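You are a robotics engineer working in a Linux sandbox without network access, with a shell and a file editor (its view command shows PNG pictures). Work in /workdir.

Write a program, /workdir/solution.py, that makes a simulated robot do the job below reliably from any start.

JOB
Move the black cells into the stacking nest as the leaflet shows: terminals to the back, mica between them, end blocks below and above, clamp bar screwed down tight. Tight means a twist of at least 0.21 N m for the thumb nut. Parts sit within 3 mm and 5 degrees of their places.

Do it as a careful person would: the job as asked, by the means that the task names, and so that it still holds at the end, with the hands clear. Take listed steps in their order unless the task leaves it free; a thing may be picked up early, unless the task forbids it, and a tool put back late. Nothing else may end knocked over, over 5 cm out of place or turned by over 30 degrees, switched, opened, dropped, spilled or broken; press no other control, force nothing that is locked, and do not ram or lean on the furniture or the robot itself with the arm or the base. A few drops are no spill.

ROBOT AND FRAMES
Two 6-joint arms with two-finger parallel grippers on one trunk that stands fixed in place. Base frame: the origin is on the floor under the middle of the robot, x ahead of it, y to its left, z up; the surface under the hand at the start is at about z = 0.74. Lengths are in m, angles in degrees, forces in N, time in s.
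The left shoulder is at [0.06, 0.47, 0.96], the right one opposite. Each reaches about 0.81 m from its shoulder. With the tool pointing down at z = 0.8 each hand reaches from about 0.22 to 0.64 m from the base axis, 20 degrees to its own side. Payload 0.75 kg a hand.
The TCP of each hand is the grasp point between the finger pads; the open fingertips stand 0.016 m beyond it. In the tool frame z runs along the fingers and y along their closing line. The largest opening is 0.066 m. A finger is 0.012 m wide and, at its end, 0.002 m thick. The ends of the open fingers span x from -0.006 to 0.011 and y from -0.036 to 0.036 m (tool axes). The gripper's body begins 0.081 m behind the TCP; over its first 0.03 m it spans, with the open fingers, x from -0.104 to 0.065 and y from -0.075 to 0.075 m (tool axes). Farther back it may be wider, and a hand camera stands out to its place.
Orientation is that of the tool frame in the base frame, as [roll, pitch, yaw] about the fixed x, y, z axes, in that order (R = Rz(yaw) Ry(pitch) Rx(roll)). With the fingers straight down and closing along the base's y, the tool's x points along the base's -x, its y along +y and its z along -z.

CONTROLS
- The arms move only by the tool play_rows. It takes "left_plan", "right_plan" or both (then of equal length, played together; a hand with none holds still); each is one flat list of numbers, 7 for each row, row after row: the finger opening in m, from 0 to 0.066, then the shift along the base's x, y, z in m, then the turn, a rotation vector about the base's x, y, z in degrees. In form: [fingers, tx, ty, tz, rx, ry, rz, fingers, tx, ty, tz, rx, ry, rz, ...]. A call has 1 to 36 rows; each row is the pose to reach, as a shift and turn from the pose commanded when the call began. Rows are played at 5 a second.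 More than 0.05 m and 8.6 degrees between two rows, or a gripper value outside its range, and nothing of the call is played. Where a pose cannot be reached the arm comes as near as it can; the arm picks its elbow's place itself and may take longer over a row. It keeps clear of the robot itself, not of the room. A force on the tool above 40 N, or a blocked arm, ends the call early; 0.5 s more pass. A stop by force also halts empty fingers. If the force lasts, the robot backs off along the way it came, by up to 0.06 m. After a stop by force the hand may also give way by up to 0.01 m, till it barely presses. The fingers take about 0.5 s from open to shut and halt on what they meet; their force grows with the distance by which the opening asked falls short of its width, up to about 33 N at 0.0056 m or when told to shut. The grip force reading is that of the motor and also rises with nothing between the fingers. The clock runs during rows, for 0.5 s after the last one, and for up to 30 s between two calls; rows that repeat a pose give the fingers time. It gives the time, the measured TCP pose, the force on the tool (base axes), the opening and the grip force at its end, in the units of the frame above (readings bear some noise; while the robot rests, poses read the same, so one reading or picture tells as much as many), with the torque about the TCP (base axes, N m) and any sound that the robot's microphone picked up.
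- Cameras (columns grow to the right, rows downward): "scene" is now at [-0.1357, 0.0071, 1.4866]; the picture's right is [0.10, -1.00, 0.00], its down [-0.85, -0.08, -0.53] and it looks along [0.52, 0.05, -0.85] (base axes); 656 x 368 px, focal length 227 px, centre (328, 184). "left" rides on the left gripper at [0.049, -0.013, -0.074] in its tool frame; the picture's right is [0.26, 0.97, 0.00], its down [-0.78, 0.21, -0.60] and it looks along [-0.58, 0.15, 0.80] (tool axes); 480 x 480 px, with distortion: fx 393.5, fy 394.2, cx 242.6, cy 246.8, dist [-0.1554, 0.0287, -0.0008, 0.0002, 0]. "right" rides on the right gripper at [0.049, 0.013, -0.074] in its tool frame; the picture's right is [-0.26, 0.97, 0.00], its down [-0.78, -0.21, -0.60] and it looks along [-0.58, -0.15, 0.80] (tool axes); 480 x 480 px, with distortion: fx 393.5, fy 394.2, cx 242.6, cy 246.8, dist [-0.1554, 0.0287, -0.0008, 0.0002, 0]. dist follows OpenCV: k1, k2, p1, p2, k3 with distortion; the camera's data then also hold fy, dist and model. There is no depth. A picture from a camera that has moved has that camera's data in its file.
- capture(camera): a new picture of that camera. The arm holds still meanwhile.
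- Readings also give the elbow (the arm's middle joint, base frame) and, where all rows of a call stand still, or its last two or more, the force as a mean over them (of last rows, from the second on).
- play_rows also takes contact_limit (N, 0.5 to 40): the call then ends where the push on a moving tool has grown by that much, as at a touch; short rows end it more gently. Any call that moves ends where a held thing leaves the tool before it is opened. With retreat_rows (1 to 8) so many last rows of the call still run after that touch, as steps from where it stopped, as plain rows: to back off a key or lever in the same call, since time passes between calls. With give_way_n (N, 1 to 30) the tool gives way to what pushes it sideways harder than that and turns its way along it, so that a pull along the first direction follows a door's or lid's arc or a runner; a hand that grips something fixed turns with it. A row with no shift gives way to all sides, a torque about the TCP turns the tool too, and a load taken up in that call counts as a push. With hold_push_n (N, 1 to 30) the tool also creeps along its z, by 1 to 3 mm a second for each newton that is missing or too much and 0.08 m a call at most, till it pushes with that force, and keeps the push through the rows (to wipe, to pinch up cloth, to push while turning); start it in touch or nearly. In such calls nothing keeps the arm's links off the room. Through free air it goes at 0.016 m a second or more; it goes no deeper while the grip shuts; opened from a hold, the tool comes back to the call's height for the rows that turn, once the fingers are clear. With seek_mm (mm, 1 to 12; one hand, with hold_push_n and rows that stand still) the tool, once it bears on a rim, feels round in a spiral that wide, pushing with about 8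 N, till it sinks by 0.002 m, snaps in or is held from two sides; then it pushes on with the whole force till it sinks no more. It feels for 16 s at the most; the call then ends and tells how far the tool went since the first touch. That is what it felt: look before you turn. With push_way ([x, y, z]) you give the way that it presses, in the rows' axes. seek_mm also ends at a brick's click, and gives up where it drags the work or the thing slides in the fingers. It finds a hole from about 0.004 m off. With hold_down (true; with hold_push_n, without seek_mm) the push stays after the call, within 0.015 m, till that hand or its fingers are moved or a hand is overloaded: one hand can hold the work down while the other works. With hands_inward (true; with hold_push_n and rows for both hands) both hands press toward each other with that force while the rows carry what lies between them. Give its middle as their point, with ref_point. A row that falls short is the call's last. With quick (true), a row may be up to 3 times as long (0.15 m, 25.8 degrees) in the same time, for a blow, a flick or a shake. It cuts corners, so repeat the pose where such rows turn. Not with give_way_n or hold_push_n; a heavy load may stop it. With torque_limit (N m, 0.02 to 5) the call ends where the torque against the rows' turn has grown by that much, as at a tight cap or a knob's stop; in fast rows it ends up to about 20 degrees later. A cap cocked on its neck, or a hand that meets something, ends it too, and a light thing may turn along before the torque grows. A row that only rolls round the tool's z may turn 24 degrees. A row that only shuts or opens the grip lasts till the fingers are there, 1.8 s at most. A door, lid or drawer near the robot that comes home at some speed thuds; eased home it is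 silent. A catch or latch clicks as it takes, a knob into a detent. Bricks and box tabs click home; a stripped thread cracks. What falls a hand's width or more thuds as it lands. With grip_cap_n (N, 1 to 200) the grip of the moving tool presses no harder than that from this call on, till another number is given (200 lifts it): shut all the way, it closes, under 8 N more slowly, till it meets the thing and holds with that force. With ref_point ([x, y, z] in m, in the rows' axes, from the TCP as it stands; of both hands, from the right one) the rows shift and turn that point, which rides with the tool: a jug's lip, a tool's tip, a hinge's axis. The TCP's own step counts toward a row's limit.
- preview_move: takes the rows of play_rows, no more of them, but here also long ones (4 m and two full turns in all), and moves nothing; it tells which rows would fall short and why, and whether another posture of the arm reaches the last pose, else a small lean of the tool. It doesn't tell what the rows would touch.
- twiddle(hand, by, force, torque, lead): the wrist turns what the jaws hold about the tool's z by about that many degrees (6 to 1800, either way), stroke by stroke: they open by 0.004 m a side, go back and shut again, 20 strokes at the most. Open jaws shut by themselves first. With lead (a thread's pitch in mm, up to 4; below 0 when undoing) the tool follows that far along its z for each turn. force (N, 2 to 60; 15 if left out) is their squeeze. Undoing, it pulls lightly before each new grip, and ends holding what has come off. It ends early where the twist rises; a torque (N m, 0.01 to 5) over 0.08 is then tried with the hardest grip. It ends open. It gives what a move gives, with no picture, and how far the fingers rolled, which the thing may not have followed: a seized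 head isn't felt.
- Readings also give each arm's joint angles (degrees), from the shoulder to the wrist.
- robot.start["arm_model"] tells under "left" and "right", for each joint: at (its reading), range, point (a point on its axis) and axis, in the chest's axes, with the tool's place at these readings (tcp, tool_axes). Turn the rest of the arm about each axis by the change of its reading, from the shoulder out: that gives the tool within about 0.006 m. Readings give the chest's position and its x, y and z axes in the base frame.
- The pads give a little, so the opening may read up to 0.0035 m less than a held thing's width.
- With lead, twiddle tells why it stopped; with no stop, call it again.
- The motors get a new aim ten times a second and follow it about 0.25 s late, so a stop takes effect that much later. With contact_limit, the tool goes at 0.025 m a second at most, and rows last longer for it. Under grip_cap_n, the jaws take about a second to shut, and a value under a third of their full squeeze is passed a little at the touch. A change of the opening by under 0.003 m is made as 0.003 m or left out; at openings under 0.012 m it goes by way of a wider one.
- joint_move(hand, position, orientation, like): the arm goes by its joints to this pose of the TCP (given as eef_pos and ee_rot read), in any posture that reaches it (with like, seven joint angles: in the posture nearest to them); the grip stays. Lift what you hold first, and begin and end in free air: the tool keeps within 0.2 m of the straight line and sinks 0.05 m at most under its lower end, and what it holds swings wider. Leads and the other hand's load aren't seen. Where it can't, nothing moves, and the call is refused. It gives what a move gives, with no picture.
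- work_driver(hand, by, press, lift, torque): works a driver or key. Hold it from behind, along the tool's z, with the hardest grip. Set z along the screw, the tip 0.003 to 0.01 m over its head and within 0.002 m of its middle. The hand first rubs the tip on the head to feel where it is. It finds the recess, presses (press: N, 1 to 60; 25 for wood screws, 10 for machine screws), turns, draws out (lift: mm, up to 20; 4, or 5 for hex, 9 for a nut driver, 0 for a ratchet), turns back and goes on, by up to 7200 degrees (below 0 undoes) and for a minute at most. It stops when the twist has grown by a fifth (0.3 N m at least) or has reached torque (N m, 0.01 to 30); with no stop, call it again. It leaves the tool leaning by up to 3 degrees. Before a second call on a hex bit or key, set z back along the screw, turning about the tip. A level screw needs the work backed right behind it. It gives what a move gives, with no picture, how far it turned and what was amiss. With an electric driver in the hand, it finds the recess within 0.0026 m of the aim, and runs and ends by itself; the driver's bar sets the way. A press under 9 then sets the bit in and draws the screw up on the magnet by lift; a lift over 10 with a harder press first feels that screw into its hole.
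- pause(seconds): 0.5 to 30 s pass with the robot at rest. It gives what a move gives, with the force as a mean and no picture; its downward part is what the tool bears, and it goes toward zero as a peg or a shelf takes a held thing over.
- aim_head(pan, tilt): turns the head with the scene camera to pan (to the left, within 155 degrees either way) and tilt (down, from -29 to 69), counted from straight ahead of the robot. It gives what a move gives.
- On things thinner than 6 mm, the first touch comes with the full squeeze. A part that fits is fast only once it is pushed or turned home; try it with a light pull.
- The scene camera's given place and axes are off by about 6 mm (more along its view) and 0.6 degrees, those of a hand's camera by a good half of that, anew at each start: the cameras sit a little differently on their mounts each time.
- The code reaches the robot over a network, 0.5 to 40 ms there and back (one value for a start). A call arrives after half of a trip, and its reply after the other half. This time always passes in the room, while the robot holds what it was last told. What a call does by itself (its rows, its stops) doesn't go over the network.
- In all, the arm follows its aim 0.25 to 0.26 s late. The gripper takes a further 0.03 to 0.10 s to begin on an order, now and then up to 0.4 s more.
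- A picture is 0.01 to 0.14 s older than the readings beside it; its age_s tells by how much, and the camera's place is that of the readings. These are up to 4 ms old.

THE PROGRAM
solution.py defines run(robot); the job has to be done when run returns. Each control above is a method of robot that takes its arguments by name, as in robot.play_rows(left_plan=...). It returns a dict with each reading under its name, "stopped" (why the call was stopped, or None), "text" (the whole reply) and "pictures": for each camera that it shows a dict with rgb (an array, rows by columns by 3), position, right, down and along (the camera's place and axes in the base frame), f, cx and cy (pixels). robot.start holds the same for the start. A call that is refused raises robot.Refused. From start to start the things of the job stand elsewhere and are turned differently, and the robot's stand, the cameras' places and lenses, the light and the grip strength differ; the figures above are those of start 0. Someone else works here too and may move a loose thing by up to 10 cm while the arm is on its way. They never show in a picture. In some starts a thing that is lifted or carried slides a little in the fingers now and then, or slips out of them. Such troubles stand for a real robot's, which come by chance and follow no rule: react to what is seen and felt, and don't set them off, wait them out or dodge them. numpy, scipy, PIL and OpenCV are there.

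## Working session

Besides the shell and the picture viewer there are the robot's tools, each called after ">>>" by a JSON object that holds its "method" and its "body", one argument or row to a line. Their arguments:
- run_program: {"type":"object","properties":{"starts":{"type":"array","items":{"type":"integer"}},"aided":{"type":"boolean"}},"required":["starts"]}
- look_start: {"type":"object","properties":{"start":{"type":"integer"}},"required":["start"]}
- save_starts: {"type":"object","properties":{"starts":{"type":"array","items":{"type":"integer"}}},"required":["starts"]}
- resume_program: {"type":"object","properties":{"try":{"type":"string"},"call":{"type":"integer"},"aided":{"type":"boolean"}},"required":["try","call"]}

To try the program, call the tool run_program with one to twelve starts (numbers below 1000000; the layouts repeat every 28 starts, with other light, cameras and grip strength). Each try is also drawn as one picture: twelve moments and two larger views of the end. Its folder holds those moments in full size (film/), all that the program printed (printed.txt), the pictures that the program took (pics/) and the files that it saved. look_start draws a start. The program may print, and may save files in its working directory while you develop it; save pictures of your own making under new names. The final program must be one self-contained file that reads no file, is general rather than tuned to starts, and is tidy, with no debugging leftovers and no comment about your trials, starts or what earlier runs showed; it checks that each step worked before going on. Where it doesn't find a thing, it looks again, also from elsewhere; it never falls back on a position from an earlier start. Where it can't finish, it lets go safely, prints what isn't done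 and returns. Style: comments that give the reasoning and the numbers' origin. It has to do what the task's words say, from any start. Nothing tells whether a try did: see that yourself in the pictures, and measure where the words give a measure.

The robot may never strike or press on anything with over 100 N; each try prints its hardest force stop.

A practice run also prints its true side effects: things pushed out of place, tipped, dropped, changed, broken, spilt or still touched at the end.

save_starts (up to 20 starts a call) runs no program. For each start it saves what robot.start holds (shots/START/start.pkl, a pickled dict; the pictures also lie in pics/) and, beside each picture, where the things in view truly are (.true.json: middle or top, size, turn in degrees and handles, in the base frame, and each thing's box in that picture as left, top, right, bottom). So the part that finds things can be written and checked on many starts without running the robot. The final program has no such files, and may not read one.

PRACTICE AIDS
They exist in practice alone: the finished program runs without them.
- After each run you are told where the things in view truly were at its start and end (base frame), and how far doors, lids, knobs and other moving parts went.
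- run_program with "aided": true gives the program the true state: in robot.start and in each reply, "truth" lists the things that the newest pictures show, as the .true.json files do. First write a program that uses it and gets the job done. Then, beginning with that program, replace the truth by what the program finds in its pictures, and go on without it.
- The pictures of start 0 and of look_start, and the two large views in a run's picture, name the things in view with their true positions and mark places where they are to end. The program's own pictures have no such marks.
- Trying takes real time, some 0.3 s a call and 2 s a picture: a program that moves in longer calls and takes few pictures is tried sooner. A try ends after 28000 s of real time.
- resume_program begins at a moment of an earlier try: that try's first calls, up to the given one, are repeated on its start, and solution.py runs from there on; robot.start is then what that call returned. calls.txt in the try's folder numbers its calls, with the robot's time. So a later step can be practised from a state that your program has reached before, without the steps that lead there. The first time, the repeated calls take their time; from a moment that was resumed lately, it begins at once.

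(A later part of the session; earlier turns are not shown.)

```bash
cd /workdir; ls; wc -l src/*.py debug.py; cat build.sh; cat src/a_head.py src/b_vision.py
```

```text
__pycache__
an3.py
an4.py
build.sh
debug.py
dev.py
edit.py
ex10.py
ex2.py
ex3.py
ex4.py
ex5.py
ex6.py
ex7.py
ex8.py
ex9.py
ex_base.py
exlib.py
fingfit.py
geo.py
geofit.py
geofit2.py
geofit3.py
gripfit.py
kin.py
lf.py
mont.py
pics
pl1.py
pl2.py
pl3.py
runs
shots
solution.py
src
start0
sv1.py
sv2.py
t1.py
t2.py
t3.py
t4.py
t5.py
t6.py
tmp
zz.py
   79 src/a_head.py
  325 src/b_vision.py
   60 src/c_shapes.py
  143 src/d_reach.py
  143 src/e_arm.py
  182 src/f_bench.py
  174 src/g_find.py
  180 src/g_plan.py
  163 src/h_handle.py
   82 src/i_screw.py
  119 src/j_job.py
   75 debug.py
 1725 total
#!/bin/bash
cd /workdir; cat src/[a-z]_*.py debug.py "$@" > solution.py; python3 -m py_compile solution.py
"""Stack six cells with mica and end blocks in the stacking nest and clamp them."""
import itertools

import cv2
import numpy as np
from scipy.linalg import block_diag
from scipy.ndimage import maximum_filter
from scipy.optimize import linprog
from scipy.spatial import ConvexHull
from scipy.spatial.transform import Rotation

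# ---------------------------------------------------------------------------
# Poses are 4 x 4 matrices. Lengths are in m, angles in degrees.
# ---------------------------------------------------------------------------
MM = 0.001


def pose(p=(0, 0, 0), R=None):
    T = np.eye(4)
    T[:3, 3] = p
    if R is not None:
        T[:3, :3] = R
    return T


def shift(x=0.0, y=0.0, z=0.0):
    return pose((x, y, z))


def turn(axis, degrees):
    c, s = np.cos(np.radians(degrees)), np.sin(np.radians(degrees))
    i, j = {"x": (1, 2), "y": (2, 0), "z": (0, 1)}[axis]
    T = np.eye(4)
    T[i, i], T[i, j], T[j, i], T[j, j] = c, -s, s, c
    return T


def inv(T):
    return pose(-T[:3, :3].T @ T[:3, 3], T[:3, :3].T)


def apply(T, points):
    return np.asarray(points, float) @ T[:3, :3].T + T[:3, 3]


def nudged(T, step):
    """T shifted by step[:3] and turned about its own origin by step[3:] (rad, outer axes)."""
    return pose(T[:3, 3] + step[:3], cv2.Rodrigues(np.array(step[3:], float))[0] @ T[:3, :3])


def between(A, B):
    """The step for which nudged(A, step) is B."""
    return np.r_[B[:3, 3] - A[:3, 3], Rotation.from_matrix(B[:3, :3] @ A[:3, :3].T).as_rotvec()]


def about(point, T):
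    """The motion T, made about a point in place of the origin."""
    return pose(point) @ T @ pose(-np.asarray(point))


def heading(T):
    return np.degrees(np.arctan2(T[1, 0], T[0, 0]))


def upright(T):
    return pose(T[:3, 3]) @ turn("z", heading(T))


def wrap(degrees, period=360.0):
    return (degrees + period / 2) % period - period / 2


def spread(mm, degrees):
    """Standard deviations of a pose, as a step."""
    return np.r_[np.broadcast_to(mm, 3) * MM, np.radians(np.broadcast_to(degrees, 3))]


def raised(T, height):
    return shift(z=height) @ T


# ---------------------------------------------------------------------------
# Seeing: the known shapes are drawn into a picture and moved until their
# outlines lie on the picture's edges.
# ---------------------------------------------------------------------------
# Colour of each stuff as (log brightness, red against green, green against
# blue), see Picture.colour, and how much its brightness varies with the gloss.
STUFFS = {
    "unknown": ((5.0, 0.0, 0.0), 9.0),
    "green": ((4.94, -0.90, 0.18), 0.20),
    "orange": ((5.04, 0.95, 1.60), 0.30),
    "tan": ((5.25, 0.42, 0.36), 0.20),
    "black": ((3.95, 0.00, 0.00), 0.35),
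    "finger": ((3.85, 0.00, 0.05), 0.20),
    "grey": ((4.80, 0.00, -0.06), 0.15),
    "metal": ((5.25, 0.00, -0.05), 0.30),
    "white": ((5.45, 0.00, 0.00), 0.15),
    "red": ((4.85, 2.90, 0.00), 0.25),
}
STUFF = {name: i for i, name in enumerate(STUFFS)}
COLOUR = np.array([c for c, _ in STUFFS.values()])
COLOUR_SD = np.array([(sd, 0.15 + sd * (sd > 1), 0.15 + sd * (sd > 1)) for _, sd in STUFFS.values()])


class Solid:
    """The convex hull of some points, of one stuff."""

    def __init__(self, points, stuff, outline=True):
        self.points = np.array(points, float)
        self.stuff = STUFF[stuff]
        self.outline = outline          # False: it only hides what is behind it
        hull = ConvexHull(self.points)
        _, first, face = np.unique(np.round(hull.equations, 5) + 0.0, axis=0, return_index=True,
                                   return_inverse=True)
        self.planes = hull.equations[first]
        edges = [(*np.delete(corners, k), face[i], face[j])
                 for i, corners in enumerate(hull.simplices)
                 for k, j in enumerate(hull.neighbors[i]) if i < j and face[i] != face[j]]
        self.edges = np.array(edges)


def box(x, y, z, stuff, outline=True):
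    """A box from ranges in mm."""
    return Solid(np.array(list(itertools.product(x, y, z))) * MM, stuff, outline)


def cylinder(x, y, radius, z, stuff, outline=True, sides=24):
    """An upright cylinder, in mm."""
    a = np.arange(sides) * 2 * np.pi / sides
    return Solid([(MM * (x + radius * np.cos(t)), MM * (y + radius * np.sin(t)), MM * h) for t in a for h in z],
                 stuff, outline)


class Thing:
    """Solids at a pose. With a spread the pose is fitted, else it is taken as known.

    The pose of a thing that rides with the camera is in the tool's frame."""

    def __init__(self, solids, T, sd=None, rides=False):
        self.solids, self.T, self.sd, self.rides = solids, T, sd, rides
        self.expected = T
        self.seen = self.matched = 0    # outline points in view, and those found on an edge
        self.sd_left = sd

    @property
    def share(self):
        """The share of its outline that was found; a few points alone count for little."""
        return self.matched / (self.seen + 5)

    @property
    def merit(self):
        """What speaks for this pose: the outline points found, less those that are missed."""
        return 2 * self.matched - self.seen


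class Picture:
    """A camera's picture, freed of its distortion."""

    def __init__(self, data):
        rgb = np.ascontiguousarray(data["rgb"])
        self.f, self.centre = data["f"], np.array([data["cx"], data["cy"]], float)
        self.valid = np.ones(rgb.shape[:2], bool)
        if "dist" in data:
            rim = 24                    # px that the corners move out
            K = np.array([[self.f, 0, data["cx"]], [0, data["fy"], data["cy"]], [0, 0, 1]])
            self.centre += rim
            flat = np.array([[self.f, 0, self.centre[0]], [0, self.f, self.centre[1]], [0, 0, 1]])
            size = (rgb.shape[1] + 2 * rim, rgb.shape[0] + 2 * rim)
            mx, my = cv2.initUndistortRectifyMap(K, np.array(data["dist"], float), None, flat, size, cv2.CV_32FC1)
            self.valid = (mx > 1) & (my > 1) & (mx < rgb.shape[1] - 2) & (my < rgb.shape[0] - 2)
            rgb = cv2.remap(rgb, mx, my, cv2.INTER_CUBIC, borderMode=cv2.BORDER_REPLICATE)
        self.rgb = rgb.astype(np.float32)
        self.size = np.array(rgb.shape[1::-1])
        R, G, B = cv2.split(cv2.GaussianBlur(self.rgb, (0, 0), 0.7))
        self.colour = cv2.merge([np.log((R + G + B) / 3 + 25), 6 * (R - G) / (R + G + 40), 3 * (G - B) / (G + B + 40)])
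        u, _, vt = np.linalg.svd(np.array([data["right"], data["down"], data["along"]], float).T)
        self.T = pose(data["position"], u @ vt)
        # Reaches are given for a hand's camera; the head's shows the bench about four times as coarsely.
        self.scale = 1.0 if "dist" in data else 0.25

    def stuffs(self):
        """The likeliest stuff at each pixel. The bench's green tells the light's strength and cast."""
        green = (self.colour[..., 1] < -0.45) & (abs(self.colour[..., 2] - 0.2) < 0.4) & (self.colour[..., 0] > 4.3)
        light = np.median(self.colour[green], 0) - COLOUR[STUFF["green"]] if green.sum() > 500 else 0
        plain = np.array([STUFF[name] for name in ("green", "orange", "tan", "black", "grey", "metal", "red")])
        return plain[np.argmin([(((self.colour - light - COLOUR[s]) / COLOUR_SD[s]) ** 2).sum(-1) for s in plain], 0)]

    def pixel(self, X):
        return X[..., :2] / np.maximum(X[..., 2:], 1e-3) * self.f + self.centre

    def ray(self, uv):
        uv = np.asarray(uv, float)
        return np.concatenate([(uv - self.centre) / self.f, np.ones(uv.shape[:-1] + (1,))], -1)

    def inside(self, uv):
        i = np.clip(np.round(uv), 0, self.size - 1).astype(int)
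        return ((uv > 1) & (uv < self.size - 2)).all(-1) & self.valid[i[..., 1], i[..., 0]]


def pick(image, uv):
    """The image's values at rows of points."""
    return cv2.remap(image, np.asarray(uv, np.float32), None, cv2.INTER_LINEAR, borderMode=cv2.BORDER_REPLICATE)


class View:
    """Things before a camera.

    tool is the pose that carries the camera, doubt its covariance, mount the camera's pose on it."""

    NEAR = 0.02                         # nothing is drawn nearer to the camera than this

    def __init__(self, picture, things, tool, mount, doubt):
        self.picture, self.things, self.tool, self.mount, self.doubt = picture, things, tool, mount, doubt
        self.expected = tool

    def relative(self, thing):
        return inv(self.mount) @ (thing.T if thing.rides else inv(self.tool) @ thing.T)

    def cast(self, uv):
        """Depth, stuff and thing (-1 for none) that the rays through these pixels meet first."""
        rays = self.picture.ray(uv)
        depth, stuff, owner = np.full(len(uv), 9.0), np.zeros(len(uv), int), np.full(len(uv), -1)
        for n, thing in enumerate(self.things):
            T = self.relative(thing)
            eye = inv(T)[:3, 3]
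            for solid in thing.solids:
                X = apply(T, solid.points)
                if X[:, 2].max() < self.NEAR:
                    continue
                some = np.arange(len(uv))
                if X[:, 2].min() > 0.002:
                    corners = self.picture.pixel(X)
                    lo, hi = corners.min(0), corners.max(0)
                    some = np.flatnonzero((uv[:, 0] > lo[0]) & (uv[:, 0] < hi[0])
                                          & (uv[:, 1] > lo[1]) & (uv[:, 1] < hi[1]))
                    if not len(some):
                        continue
                rate = rays[some] @ (T[:3, :3] @ solid.planes[:, :3].T) + 1e-12
                t = -(solid.planes[:, :3] @ eye + solid.planes[:, 3]) / rate
                enter, leave = np.where(rate < 0, t, 0).max(1), np.where(rate > 0, t, 9).min(1)
                hit = (enter < leave) & (enter < depth[some])
                depth[some[hit]], stuff[some[hit]], owner[some[hit]] = enter[hit], solid.stuff, n
        return depth, stuff, owner

    def outlines(self, step=5.0, only=None):
        """Points every step px along the visible borders between stuffs that differ clearly."""
        pic, ends, who = self.picture, [], []
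        step, clear = max(step * pic.scale, 2), max(2.5 * pic.scale, 1.5)
        for n, thing in enumerate(self.things):
            if only not in (None, thing):
                continue
            T = self.relative(thing)
            eye = inv(T)[:3, 3]
            for k, solid in enumerate(thing.solids):
                if solid.outline:
                    facing = solid.planes[:, :3] @ eye + solid.planes[:, 3] > 0
                    e = np.flatnonzero(facing[solid.edges[:, 2]] | facing[solid.edges[:, 3]])
                    ends.append(apply(T, solid.points)[solid.edges[e, :2]])
                    who.append(np.c_[np.full(len(e), n), np.full(len(e), k), e])
        ends, who = np.concatenate(ends), np.concatenate(who)
        # Cut each edge to the part that is in view.
        lo, hi = np.zeros(len(ends)), np.ones(len(ends))
        left, right = pic.ray([[0, 0], pic.size])
        for normal, offset in (((0, 0, 1), self.NEAR), ((1, 0, -left[0]), 0), ((-1, 0, right[0]), 0),
                               ((0, 1, -left[1]), 0), ((0, -1, right[1]), 0)):
            a, b = (ends @ np.array(normal, float) - offset).T
            t = a / (a - b + 1e-12)
            lo, hi = np.where(a < 0, np.maximum(lo, np.where(b < 0, 2, t)), lo), np.where(b < 0, np.minimum(hi, t), hi)
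        keep = lo < hi
        ends, who, lo, hi = ends[keep], who[keep], lo[keep, None], hi[keep, None]
        A, B = (ends[:, 0] + t * (ends[:, 1] - ends[:, 0]) for t in (lo, hi))
        along = pic.pixel(B) - pic.pixel(A)
        length = np.linalg.norm(along, axis=1) + 1e-9
        count = (length / step + 0.6).astype(int)
        i = np.repeat(np.arange(len(A)), count)
        s = (np.arange(len(i)) - np.repeat(np.cumsum(count) - count, count) + 0.5) / count[i]
        t = (s / B[i, 2] / (s / B[i, 2] + (1 - s) / A[i, 2]))[:, None]
        X, who = A[i] + t * (B[i] - A[i]), who[i]
        uv, normal = pic.pixel(X), (along[:, ::-1] * (1, -1) / length[:, None])[i]
        # A border counts where this edge makes it and both stuffs reach on for some pixels.
        offsets = np.array([0.15, -0.15, clear, -clear])[:, None, None]
        depth, stuff, owner = (v.reshape(4, -1) for v in self.cast((uv + offsets * normal).reshape(-1, 2)))
        nearest = depth[:2].min(0)
        mean, var = COLOUR[stuff[0]] - COLOUR[stuff[1]], COLOUR_SD[stuff[0]] ** 2 + COLOUR_SD[stuff[1]] ** 2
        contrast = (mean ** 2 / var).sum(1)
        mine = np.where(depth[0] < depth[1], owner[0], owner[1]) == who[:, 0]
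        good = ((abs(nearest - X[:, 2]) < 1.2 * MM) & mine & (stuff[0] == stuff[2]) & (stuff[1] == stuff[3])
                & (contrast > 1.5) & pic.inside(uv + 3 * normal) & pic.inside(uv - 3 * normal))
        poses = np.array([inv(self.relative(thing)) for thing in self.things])[who[good, 0]]
        return {"local": np.einsum("nij,nj->ni", poses[:, :3, :3], X[good]) + poses[:, :3, 3],
                "thing": who[good, 0], "edge": who[good, 1:], "uv": uv[good], "normal": normal[good],
                "probe": (mean / var / np.maximum(contrast, 1e-9)[:, None])[good],
                "stuffs": stuff[:2, good].T}

    def find_edges(self, marks, reach):
        """For each outline point: where across it the expected change of colour is, and how sure that is."""
        pic = self.picture
        s = np.arange(-reach - 3, reach + 3.1)
        line = marks["uv"][:, None] + s[:, None] * marks["normal"][:, None]
        level = np.einsum("nsc,nc->ns", pick(pic.colour, line), marks["probe"])
        jump = (level[:, 5:-1] - level[:, 1:-5] + 2 * (level[:, 4:-2] - level[:, 2:-4])) / 2.4
        peak = np.ones(jump.shape, bool)
        peak[:, 1:] &= jump[:, 1:] >= jump[:, :-1]
        peak[:, :-1] &= jump[:, :-1] >= jump[:, 1:]
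        merit = np.minimum(jump, 0.9) * np.exp(-0.5 * (s[3:-3] / (0.9 * reach)) ** 2) * peak * pic.inside(line[:, 3:-3])
        best = merit.argmax(1)
        sure = np.clip((jump[np.arange(len(best)), best] - 0.08) / 0.35, 0, 1) * (merit.max(1) > 0)
        # To a fraction of a pixel: the share of either side's colour on a short line across the edge.
        across = s[3:-3][best][:, None] + np.linspace(-2.5, 2.5, 11)
        rgb = pick(pic.rgb, marks["uv"][:, None] + across[..., None] * marks["normal"][:, None])
        slope = np.einsum("nsc,nc->ns", np.diff(rgb, axis=1), rgb[:, -1] - rgb[:, 0])
        slope = np.maximum(slope - 0.3 * slope.max(1, keepdims=True), 0) + 1e-9
        found = (slope * (across[:, 1:] - 0.25)).sum(1) / slope.sum(1)
        return marks["uv"] + found[:, None] * marks["normal"], sure

    def residuals(self, marks, target, free):
        """Distances (px) of the outline points from their edges, and their slopes by all free poses."""
        res, J = np.zeros(len(target)), np.zeros((len(target), 6 + 6 * len(free)))
        for n in np.unique(marks["thing"]):
            thing, m = self.things[n], marks["thing"] == n
            camera = self.mount if thing.rides else self.tool @ self.mount
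            P = apply(thing.T, marks["local"][m])
            X, normal = apply(inv(camera), P), marks["normal"][m]
            res[m] = ((self.picture.pixel(X) - target[m]) * normal).sum(1)
            g = np.c_[normal, -(normal * X[:, :2]).sum(1) / X[:, 2]] * (self.picture.f / X[:, 2:]) @ camera[:3, :3].T
            if not thing.rides:
                J[m, :6] = -np.c_[g, np.cross(P - self.tool[:3, 3], g)]
            if n in free:
                k = 6 + 6 * free.index(n)
                J[m, k:k + 6] = np.c_[g, np.cross(P - thing.T[:3, 3], g)]
        return res, J

    def fit(self, only=None):
        """Move the tool and the free things, or only one thing, until the outlines lie on the edges."""
        free = [n for n, thing in enumerate(self.things) if thing.sd is not None and only in (None, thing)]
        H = prior = block_diag(np.linalg.inv(self.doubt), *(np.diag(self.things[n].sd ** -2.0) for n in free))
        first = 6 if only else 0
        for reach in np.maximum(np.round(self.picture.scale * np.array([14, 9, 6, 4, 3])), 2):
            marks = self.outlines(only=only)
            if not len(marks["uv"]):
                break
            target, sure = self.find_edges(marks, reach)
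            for scale in (0.6 * reach, 0.35 * reach, 0.25 * reach):
                res, J = self.residuals(marks, target, free)
                # Neighbouring points err together, so each counts as if it were good to 1.5 px only.
                weight = sure / (1 + (res / scale) ** 2) ** 2 / max(1.5, 0.4 * reach) ** 2
                off = np.concatenate([between(self.expected, self.tool)]
                                     + [between(self.things[n].expected, self.things[n].T) for n in free])
                H = J.T @ (weight[:, None] * J) + prior
                step = np.zeros(len(H))
                step[first:] = -np.linalg.solve(H[first:, first:], (J.T @ (weight * res) + prior @ off)[first:])
                self.tool = nudged(self.tool, step[:6])
                for k, n in enumerate(free):
                    self.things[n].T = nudged(self.things[n].T, step[6 + 6 * k:12 + 6 * k])
            on_edge = (abs(self.residuals(marks, target, free)[0]) < 1.5) & (sure > 0.15)
            for n, thing in enumerate(self.things):
                if only in (None, thing):
                    thing.seen, thing.matched = (marks["thing"] == n).sum(), on_edge[marks["thing"] == n].sum()
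        covariance = np.linalg.inv(H)
        self.doubt_left = covariance[:6, :6]
        for k, n in enumerate(free):
            self.things[n].sd_left = np.sqrt(np.diag(covariance))[6 + 6 * k:12 + 6 * k]
        return self

    def best_shift(self, marks, reach, rolls, width):
        """The roll (degrees) and shift (px) in the picture that lay the outline points best on their edges."""
        soft = cv2.GaussianBlur(self.picture.colour, (0, 0), 0.5 * width)
        line = np.arange(-int(reach / width), int(reach / width) + 0.1) * width
        shifts = np.stack(np.meshgrid(line, line), -1).reshape(-1, 2)
        middle = marks["uv"].mean(0)
        best = (-np.inf, 0.0, np.zeros(2), middle)
        for roll in rolls:
            uv = (marks["uv"] - middle) @ turn("z", roll)[:2, :2].T + middle
            uv = uv[:, None] + shifts
            side = width * marks["normal"][:, None]
            jump = np.einsum("nsc,nc->ns", pick(soft, uv + side) - pick(soft, uv - side), marks["probe"])
            merit = np.clip(jump, -0.3, 0.7).mean(0) - 0.03 * (shifts ** 2).sum(1) / reach ** 2
            if merit.max() > best[0]:
                best = (merit.max(), roll, shifts[merit.argmax()], middle)
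        return best

    def search(self, reach, rolls=(0,), thing=None, width=3.0):
        """A coarse search that brings the tool, or else one thing, near enough for fit."""
        marks = self.outlines(10.0 if thing is None else 5.0, thing)
        index = [n for n, other in enumerate(self.things) if (other is thing if thing else not other.rides)]
        chosen = np.flatnonzero(np.isin(marks["thing"], index))
        if len(chosen) < 8:
            return 0.0
        marks = {key: value[chosen[::1 + len(chosen) // 400]] for key, value in marks.items()}
        merit, roll, move, middle = self.best_shift(marks, reach * self.picture.scale, rolls, max(width * self.picture.scale, 1.2))
        target = (marks["uv"] - middle) @ turn("z", roll)[:2, :2].T + middle + move
        free, prior = (index, np.diag(thing.sd ** -2.0)) if thing else ([], np.linalg.inv(self.doubt))
        for _ in range(3):
            parts = [self.residuals({**marks, "normal": np.tile(axis, (len(target), 1))}, target, free)
                     for axis in np.eye(2)]
            res, J = np.concatenate([p[0] for p in parts]), np.concatenate([p[1] for p in parts])[:, -6:]
            off = between(thing.expected, thing.T) if thing else between(self.expected, self.tool)
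            weight = 1 / len(target)
            step = -np.linalg.solve(weight * J.T @ J + prior, weight * J.T @ res + prior @ off)
            if thing:
                thing.T = nudged(thing.T, step)
            else:
                self.tool = nudged(self.tool, step)
        return merit
```

```bash
cd /workdir; cat src/c_shapes.py src/d_reach.py
```

```text
# ---------------------------------------------------------------------------
# Shapes, in mm, as measured in close pictures. The bench frame has its origin
# on the bench under the nest's middle, x to the back and y to the left. A part
# has its origin in its middle, x across it (a cell's terminals at +x), y along.
# ---------------------------------------------------------------------------
BENCH_Z = 0.74
NEST_FLOOR = 22 * MM
GUIDE_TOP = 151 * MM
STUD_Y, STUD_TOP = 97 * MM, 171 * MM
RAILS = (-160, -260, -335, -435)
POCKETS = [(x, y) for y in (207, 380) for x in (-97, -7, 83)]
SIZE = {kind: np.array(size) * MM for kind, size in {
    "block": (52, 148, 12), "cell": (52, 148, 14), "mica": (52, 148, 3), "bar": (24, 220, 12),
    "nut": (30, 30, 18)}.items()}
STACK = ["block"] + ["cell", "mica"] * 5 + ["cell", "block"]


def fixture_solids():
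    """Nest, feed plate with its pockets, and rails."""
    solids = [box((-69, 69), (-121, 123), (0, 8.6), "grey"), box((-152, 129), (123, 462), (0, 8.6), "grey"),
              box((-55, 55), (-117, 117), (8.6, 22.2), "metal")]
    for sx, sy in itertools.product((-1, 1), repeat=2):
        # A corner guide: two liners that leave 54 x 150 mm and flare at the top, a post and its gusset.
        side = [(x, y, z) for y in (63.4, 79.5) for x, z in ((27, 22), (32.2, 22), (32.2, 150.7), (30, 150.7), (27, 144))]
        end = [(x, y, z) for x in (16.4, 26.5) for y, z in ((74.7, 22), (79.8, 22), (79.8, 150.7), (77.6, 150.7), (74.7, 144))]
        post = list(itertools.product((32.2, 38.3), (63.5, 79.2), (22, 147.2)))
        gusset = [(x, y, z) for y in (69, 74) for x, z in ((38.3, 22), (53.8, 22), (38.3, 85))]
        solids += [Solid(np.array(points) * (sx, sy, 1) * MM, stuff)
                   for points, stuff in ((side, "black"), (end, "black"), (post, "orange"), (gusset, "orange"))]
    for y in (-96.9, 96.9):
        solids += [cylinder(0, y, 8.5, (22, 144.3), "metal"), cylinder(0, y, 3.7, (144.3, 171), "metal")]
    for (x, y), s in itertools.product(POCKETS, (-1, 1)):
        solids += [box((x - 21.8, x + 21.2), (y + s * 52.8, y + s * 79.5), (8.6, 16), "orange"),
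                   box((x - 21.8, x + 21.2), (y + s * 75.9, y + s * 79.5), (16, 20), "orange")]
    return solids + [box((-169.5, 144.5), (y - 4.5, y + 4.5), (0, 10), "metal") for y in RAILS]


FIXTURE = fixture_solids()
BENCH = [box((-220, 280), (-520, 520), (-30, 0), "green", False)]
SOLIDS = {
    "cell": [box((-26, 26), (-74, 74), (-7, 7), "black"), box((-18.4, 8.3), (-35.3, 35.3), (6, 7.1), "white"),
             box((17, 27), (30, 54), (-7, 7.1), "red"), box((17, 27), (-54, -30), (-7, 7.1), "white"),
             box((-26.2, -25), (-72, 72), (-5.5, 5.5), "grey")],
    "mica": [box((-26, 26), (-74, 74), (-1.5, 1.5), "tan")],
    "block": [box((-26, 26), (-74, 74), (-6, 6), "metal")],
    "bar": [box((-12, 12), (-110, 110), (-6, 6), "orange")]
           + [cylinder(0, y, 4.6, (5, 6.05), "black", sides=12) for y in (-96.9, 96.9)],
    "nut": [cylinder(0, 0, 15, (-4.5, 9), "black"), cylinder(0, 0, 8.5, (-9, -4.5), "black")],
}


def finger_solids(opening):
    """The fingers in the tool's frame. They taper to their ends; farther up they only hide the view."""
    end = [(x, y, 15.7) for x in (-1, 9) for y in (0, 1.5)]
    middle = [(-14.9, 3.6, -25), (-14.9, 19, -25), (17, 5, -25), (17, 19.6, -25)]
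    root = [(x, y, -42) for x in (-21.5, 21.5) for y in (5, 26)] + [(x, y, -72) for x in (-19, 19) for y in (7, 26)]
    return [Solid((np.array(points) * MM + (0, opening / 2, 0)) * (1, s, 1), "finger", outline)
            for s in (-1, 1) for points, outline in ((end + middle, True), (middle + root, False))]


# ---------------------------------------------------------------------------
# Reach and room. An arm's six angles are: swing of the shoulder, slope of the
# upper arm from the vertical, bend of the elbow, and the wrist's roll, pitch and
# roll. Lengths and ranges are those of robot.start["arm_model"].
# ---------------------------------------------------------------------------
UPPER_ARM, FOREARM, HAND = 0.3059, 0.3, 0.1997
LOWEST = np.array([-150, -60, 11, -172, 15, -172])      # the controller straightens the elbow to 10 degrees only
HIGHEST = np.array([150, 81.2, 150, 172, 123, 172])
SPARE = np.array([5, 1, 4, 5, 5, 5])                    # what a plan leaves of each range for corrections


def turns(axis, degrees):
    """Rotation matrices about one axis for an array of angles."""
    return Rotation.from_rotvec(np.radians(np.reshape(degrees, (-1, 1))) * np.eye(3)["xyz".index(axis)]).as_matrix()


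def poses(p, R):
    T = np.tile(np.eye(4), (len(R), 1, 1))
    T[:, :3, :3], T[:, :3, 3] = R, p
    return T


def forward(shoulder, q):
    """For rows of angles: poses of the tool, of the link before its roll, and of the forearm at the wrist."""
    q = np.atleast_2d(q)
    swing = turns("z", q[:, 0])
    fore = swing @ turns("y", q[:, 1] + q[:, 2])
    wrist = shoulder + UPPER_ARM * (swing @ turns("y", q[:, 1]))[:, :, 2] + FOREARM * fore[:, :, 2]
    fore = fore @ turns("z", q[:, 3])
    link = fore @ turns("y", q[:, 4])
    tcp = wrist + HAND * link[:, :, 2]
    return poses(tcp, link @ turns("z", q[:, 5])), poses(tcp, link), poses(wrist, fore)


def backward(shoulder, T, straightest=0.0):
    """Rows of angles for tool poses, elbow up. Where the elbow would be straighter than asked, the tool falls short."""
    T = np.reshape(T, (-1, 4, 4))
    w = T[:, :3, 3] - HAND * T[:, :3, 2] - shoulder
    bend = np.arccos(np.clip(((w ** 2).sum(1) - UPPER_ARM ** 2 - FOREARM ** 2) / (2 * UPPER_ARM * FOREARM), -1, 1))
    bend = np.maximum(bend, np.radians(straightest))
    slope = (np.arctan2(np.hypot(w[:, 0], w[:, 1]), w[:, 2])
             - np.arctan2(FOREARM * np.sin(bend), UPPER_ARM + FOREARM * np.cos(bend)))
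    q = np.degrees([np.arctan2(w[:, 1], w[:, 0]), slope, bend])
    M = (turns("z", q[0]) @ turns("y", q[1] + q[2])).transpose(0, 2, 1) @ T[:, :3, :3]
    wrist = [np.arctan2(M[:, 1, 2], M[:, 0, 2]), np.arccos(np.clip(M[:, 2, 2], -1, 1)), np.arctan2(M[:, 2, 1], -M[:, 2, 0])]
    return np.vstack([q, np.degrees(wrist)]).T


class Boxes:
    """Boxes for the check of room: their poses and half sizes."""

    def __init__(self, T=(), half=()):
        self.T, self.half = np.reshape(T, (-1, 4, 4)), np.reshape(half, (-1, 3))

    @classmethod
    def of(cls, *ranges):
        """From ranges of x, y and z in mm."""
        ranges = np.array(ranges, float) * MM
        return cls([pose(r.mean(1)) for r in ranges], abs(ranges[:, :, 1] - ranges[:, :, 0]) / 2)

    def at(self, T):
        return Boxes(T @ self.T, self.half)

    def __add__(self, other):
        return Boxes(np.concatenate([self.T, other.T]), np.concatenate([self.half, other.half]))

    def widened(self, margin):
        return Boxes(self.T, self.half + (margin, margin, 0))

    def top(self, points):
        """The height of the highest box over or under each point."""
        top = np.full(points.shape[:-1], -1.0)
        for T, half in zip(self.T, self.half):
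            local, up = (points - T[:3, 3]) @ T[:3, :3], T[2, :3] + 1e-9
            ends = (np.sign(up) * half - local) / up, (-np.sign(up) * half - local) / up
            leave, enter = ends[0].min(-1), ends[1].max(-1)
            top = np.where(enter < leave, np.maximum(top, points[..., 2] + leave), top)
        return top


def gaps(T, moving, fixed, far=0.03):
    """The least distance, up to far, between boxes carried to each pose T and fixed ones; below 0 they overlap."""
    A = (np.reshape(T, (-1, 1, 4, 4)) @ moving.T)
    least = np.full(len(A), far)
    if not len(fixed.T):
        return least
    span_a = (abs(A[..., :3, :3]) @ moving.half[:, :, None])[..., 0]
    span_b = (abs(fixed.T[:, :3, :3]) @ fixed.half[:, :, None])[..., 0]
    near = np.ones(A.shape[:2] + (len(fixed.T),), bool)
    for k in range(3):
        near &= abs(A[:, :, None, k, 3] - fixed.T[:, k, 3]) < span_a[:, :, None, k] + span_b[:, k] + far
    n, i, j = np.nonzero(near)
    # Two boxes are apart along one of 15 axes: their own, and those across an edge of each.
    back = A[n, i, :3, :3].transpose(0, 2, 1)
    R, t = back @ fixed.T[j, :3, :3], back @ (fixed.T[j, :3, 3:] - A[n, i, :3, 3:])
    theirs = R.transpose(0, 2, 1)
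    across = np.cross(np.eye(3)[:, None], theirs[:, None]).reshape(-1, 9, 3)
    axes = np.concatenate([np.broadcast_to(np.eye(3), R.shape), theirs, across], 1)
    apart = (abs(axes @ t) - abs(axes) @ moving.half[i, :, None] - abs(axes @ R) @ fixed.half[j, :, None])[..., 0]
    length = np.linalg.norm(axes, axis=2)
    np.minimum.at(least, n, np.where(length > 1e-3, apart / (length + 1e-9), -1).max(1, initial=-1))
    return least


def finger_boxes(opening):
    """The fingers in the tool's frame, without their last 6 mm: those are meant to come close to things."""
    half = opening / 2 / MM
    steps = (((-4, 11), (1, 6), (0, 10)), ((-9, 14), (2, 12), (-12, 0)), ((-16, 18), (3, 20), (-27, -12)),
             ((-25, 25), (5, 26), (-50, -27)), ((-19, 19), (5, 26), (-72, -50)))
    return Boxes.of(*((x, (s * (half + y[0]), s * (half + y[1])), z) for x, y, z in steps for s in (-1, 1)))


def body_boxes(side):
    """The rest of the hand in its tool frame, as the other hand's camera measured it."""
    body = Boxes.of(((-19, 19), (-75, 75), (-97, -72)), ((-37, 14), (-15, 15), (-135, -72)),
                    ((19, 50), (-side * 20, -side * 6), (-90, -78)))
    housing = Boxes.of(((-24, 45), (-23, 23), (-13, 13))).at(shift(-85 * MM, 0, -113 * MM) @ turn("y", 25))
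    camera = Boxes.of(((-8, 8), (-side * 26, -side * 3), (-8, 8))).at(shift(54 * MM, 0, -80 * MM) @ turn("y", -36))
    return body + housing + camera


def fixture_boxes():
    """The bench and what stands fixed on it."""
    ranges = [((-600, 600), (-900, 900), (-50, 0)), ((-69, 69), (-121, 123), (0, 9)),
              ((-152, 129), (123, 462), (0, 9)), ((-55, 55), (-117, 117), (0, 22))]
    for sx, sy in itertools.product((-1, 1), repeat=2):
        ranges += [((sx * 27, sx * 38.5), (sy * 63.4, sy * 80), (22, 151)), ((sx * 16.4, sx * 27), (sy * 74.7, sy * 80), (22, 151)),
                   ((sx * 38, sx * 52), (sy * 69, sy * 74), (22, 70))]
    for y in (-97, 97):
        ranges += [((-8, 8), (y - 8.5, y + 8.5), (22, 145)), ((-4, 4), (y - 4, y + 4), (145, 171))]
    ranges += [((-119, 105), (y + s * inner, y + s * 80), (0, top))
               for y in (207, 380) for s in (-1, 1) for inner, top in ((53, 16), (76, 20))]
    ranges += [((-170, 145), (y - 4.5, y + 4.5), (0, 10)) for y in RAILS]
    return Boxes.of(*ranges)


FIXTURE_BOXES = fixture_boxes()
LINK_BOXES = Boxes.of(((-34, 13), (-15, 15), (-168, -132)), ((-34, 2), (-25, 25), (-168, -132)),
                      ((-20, 13), (-25, 25), (-215, -168)))
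FOREARM_BOXES = Boxes.of(((-19, 19), (-24, 24), (-300, 15)))
TIP = np.array([4, 0, 15.7]) * MM       # between the fingers' ends, in the tool's frame
```

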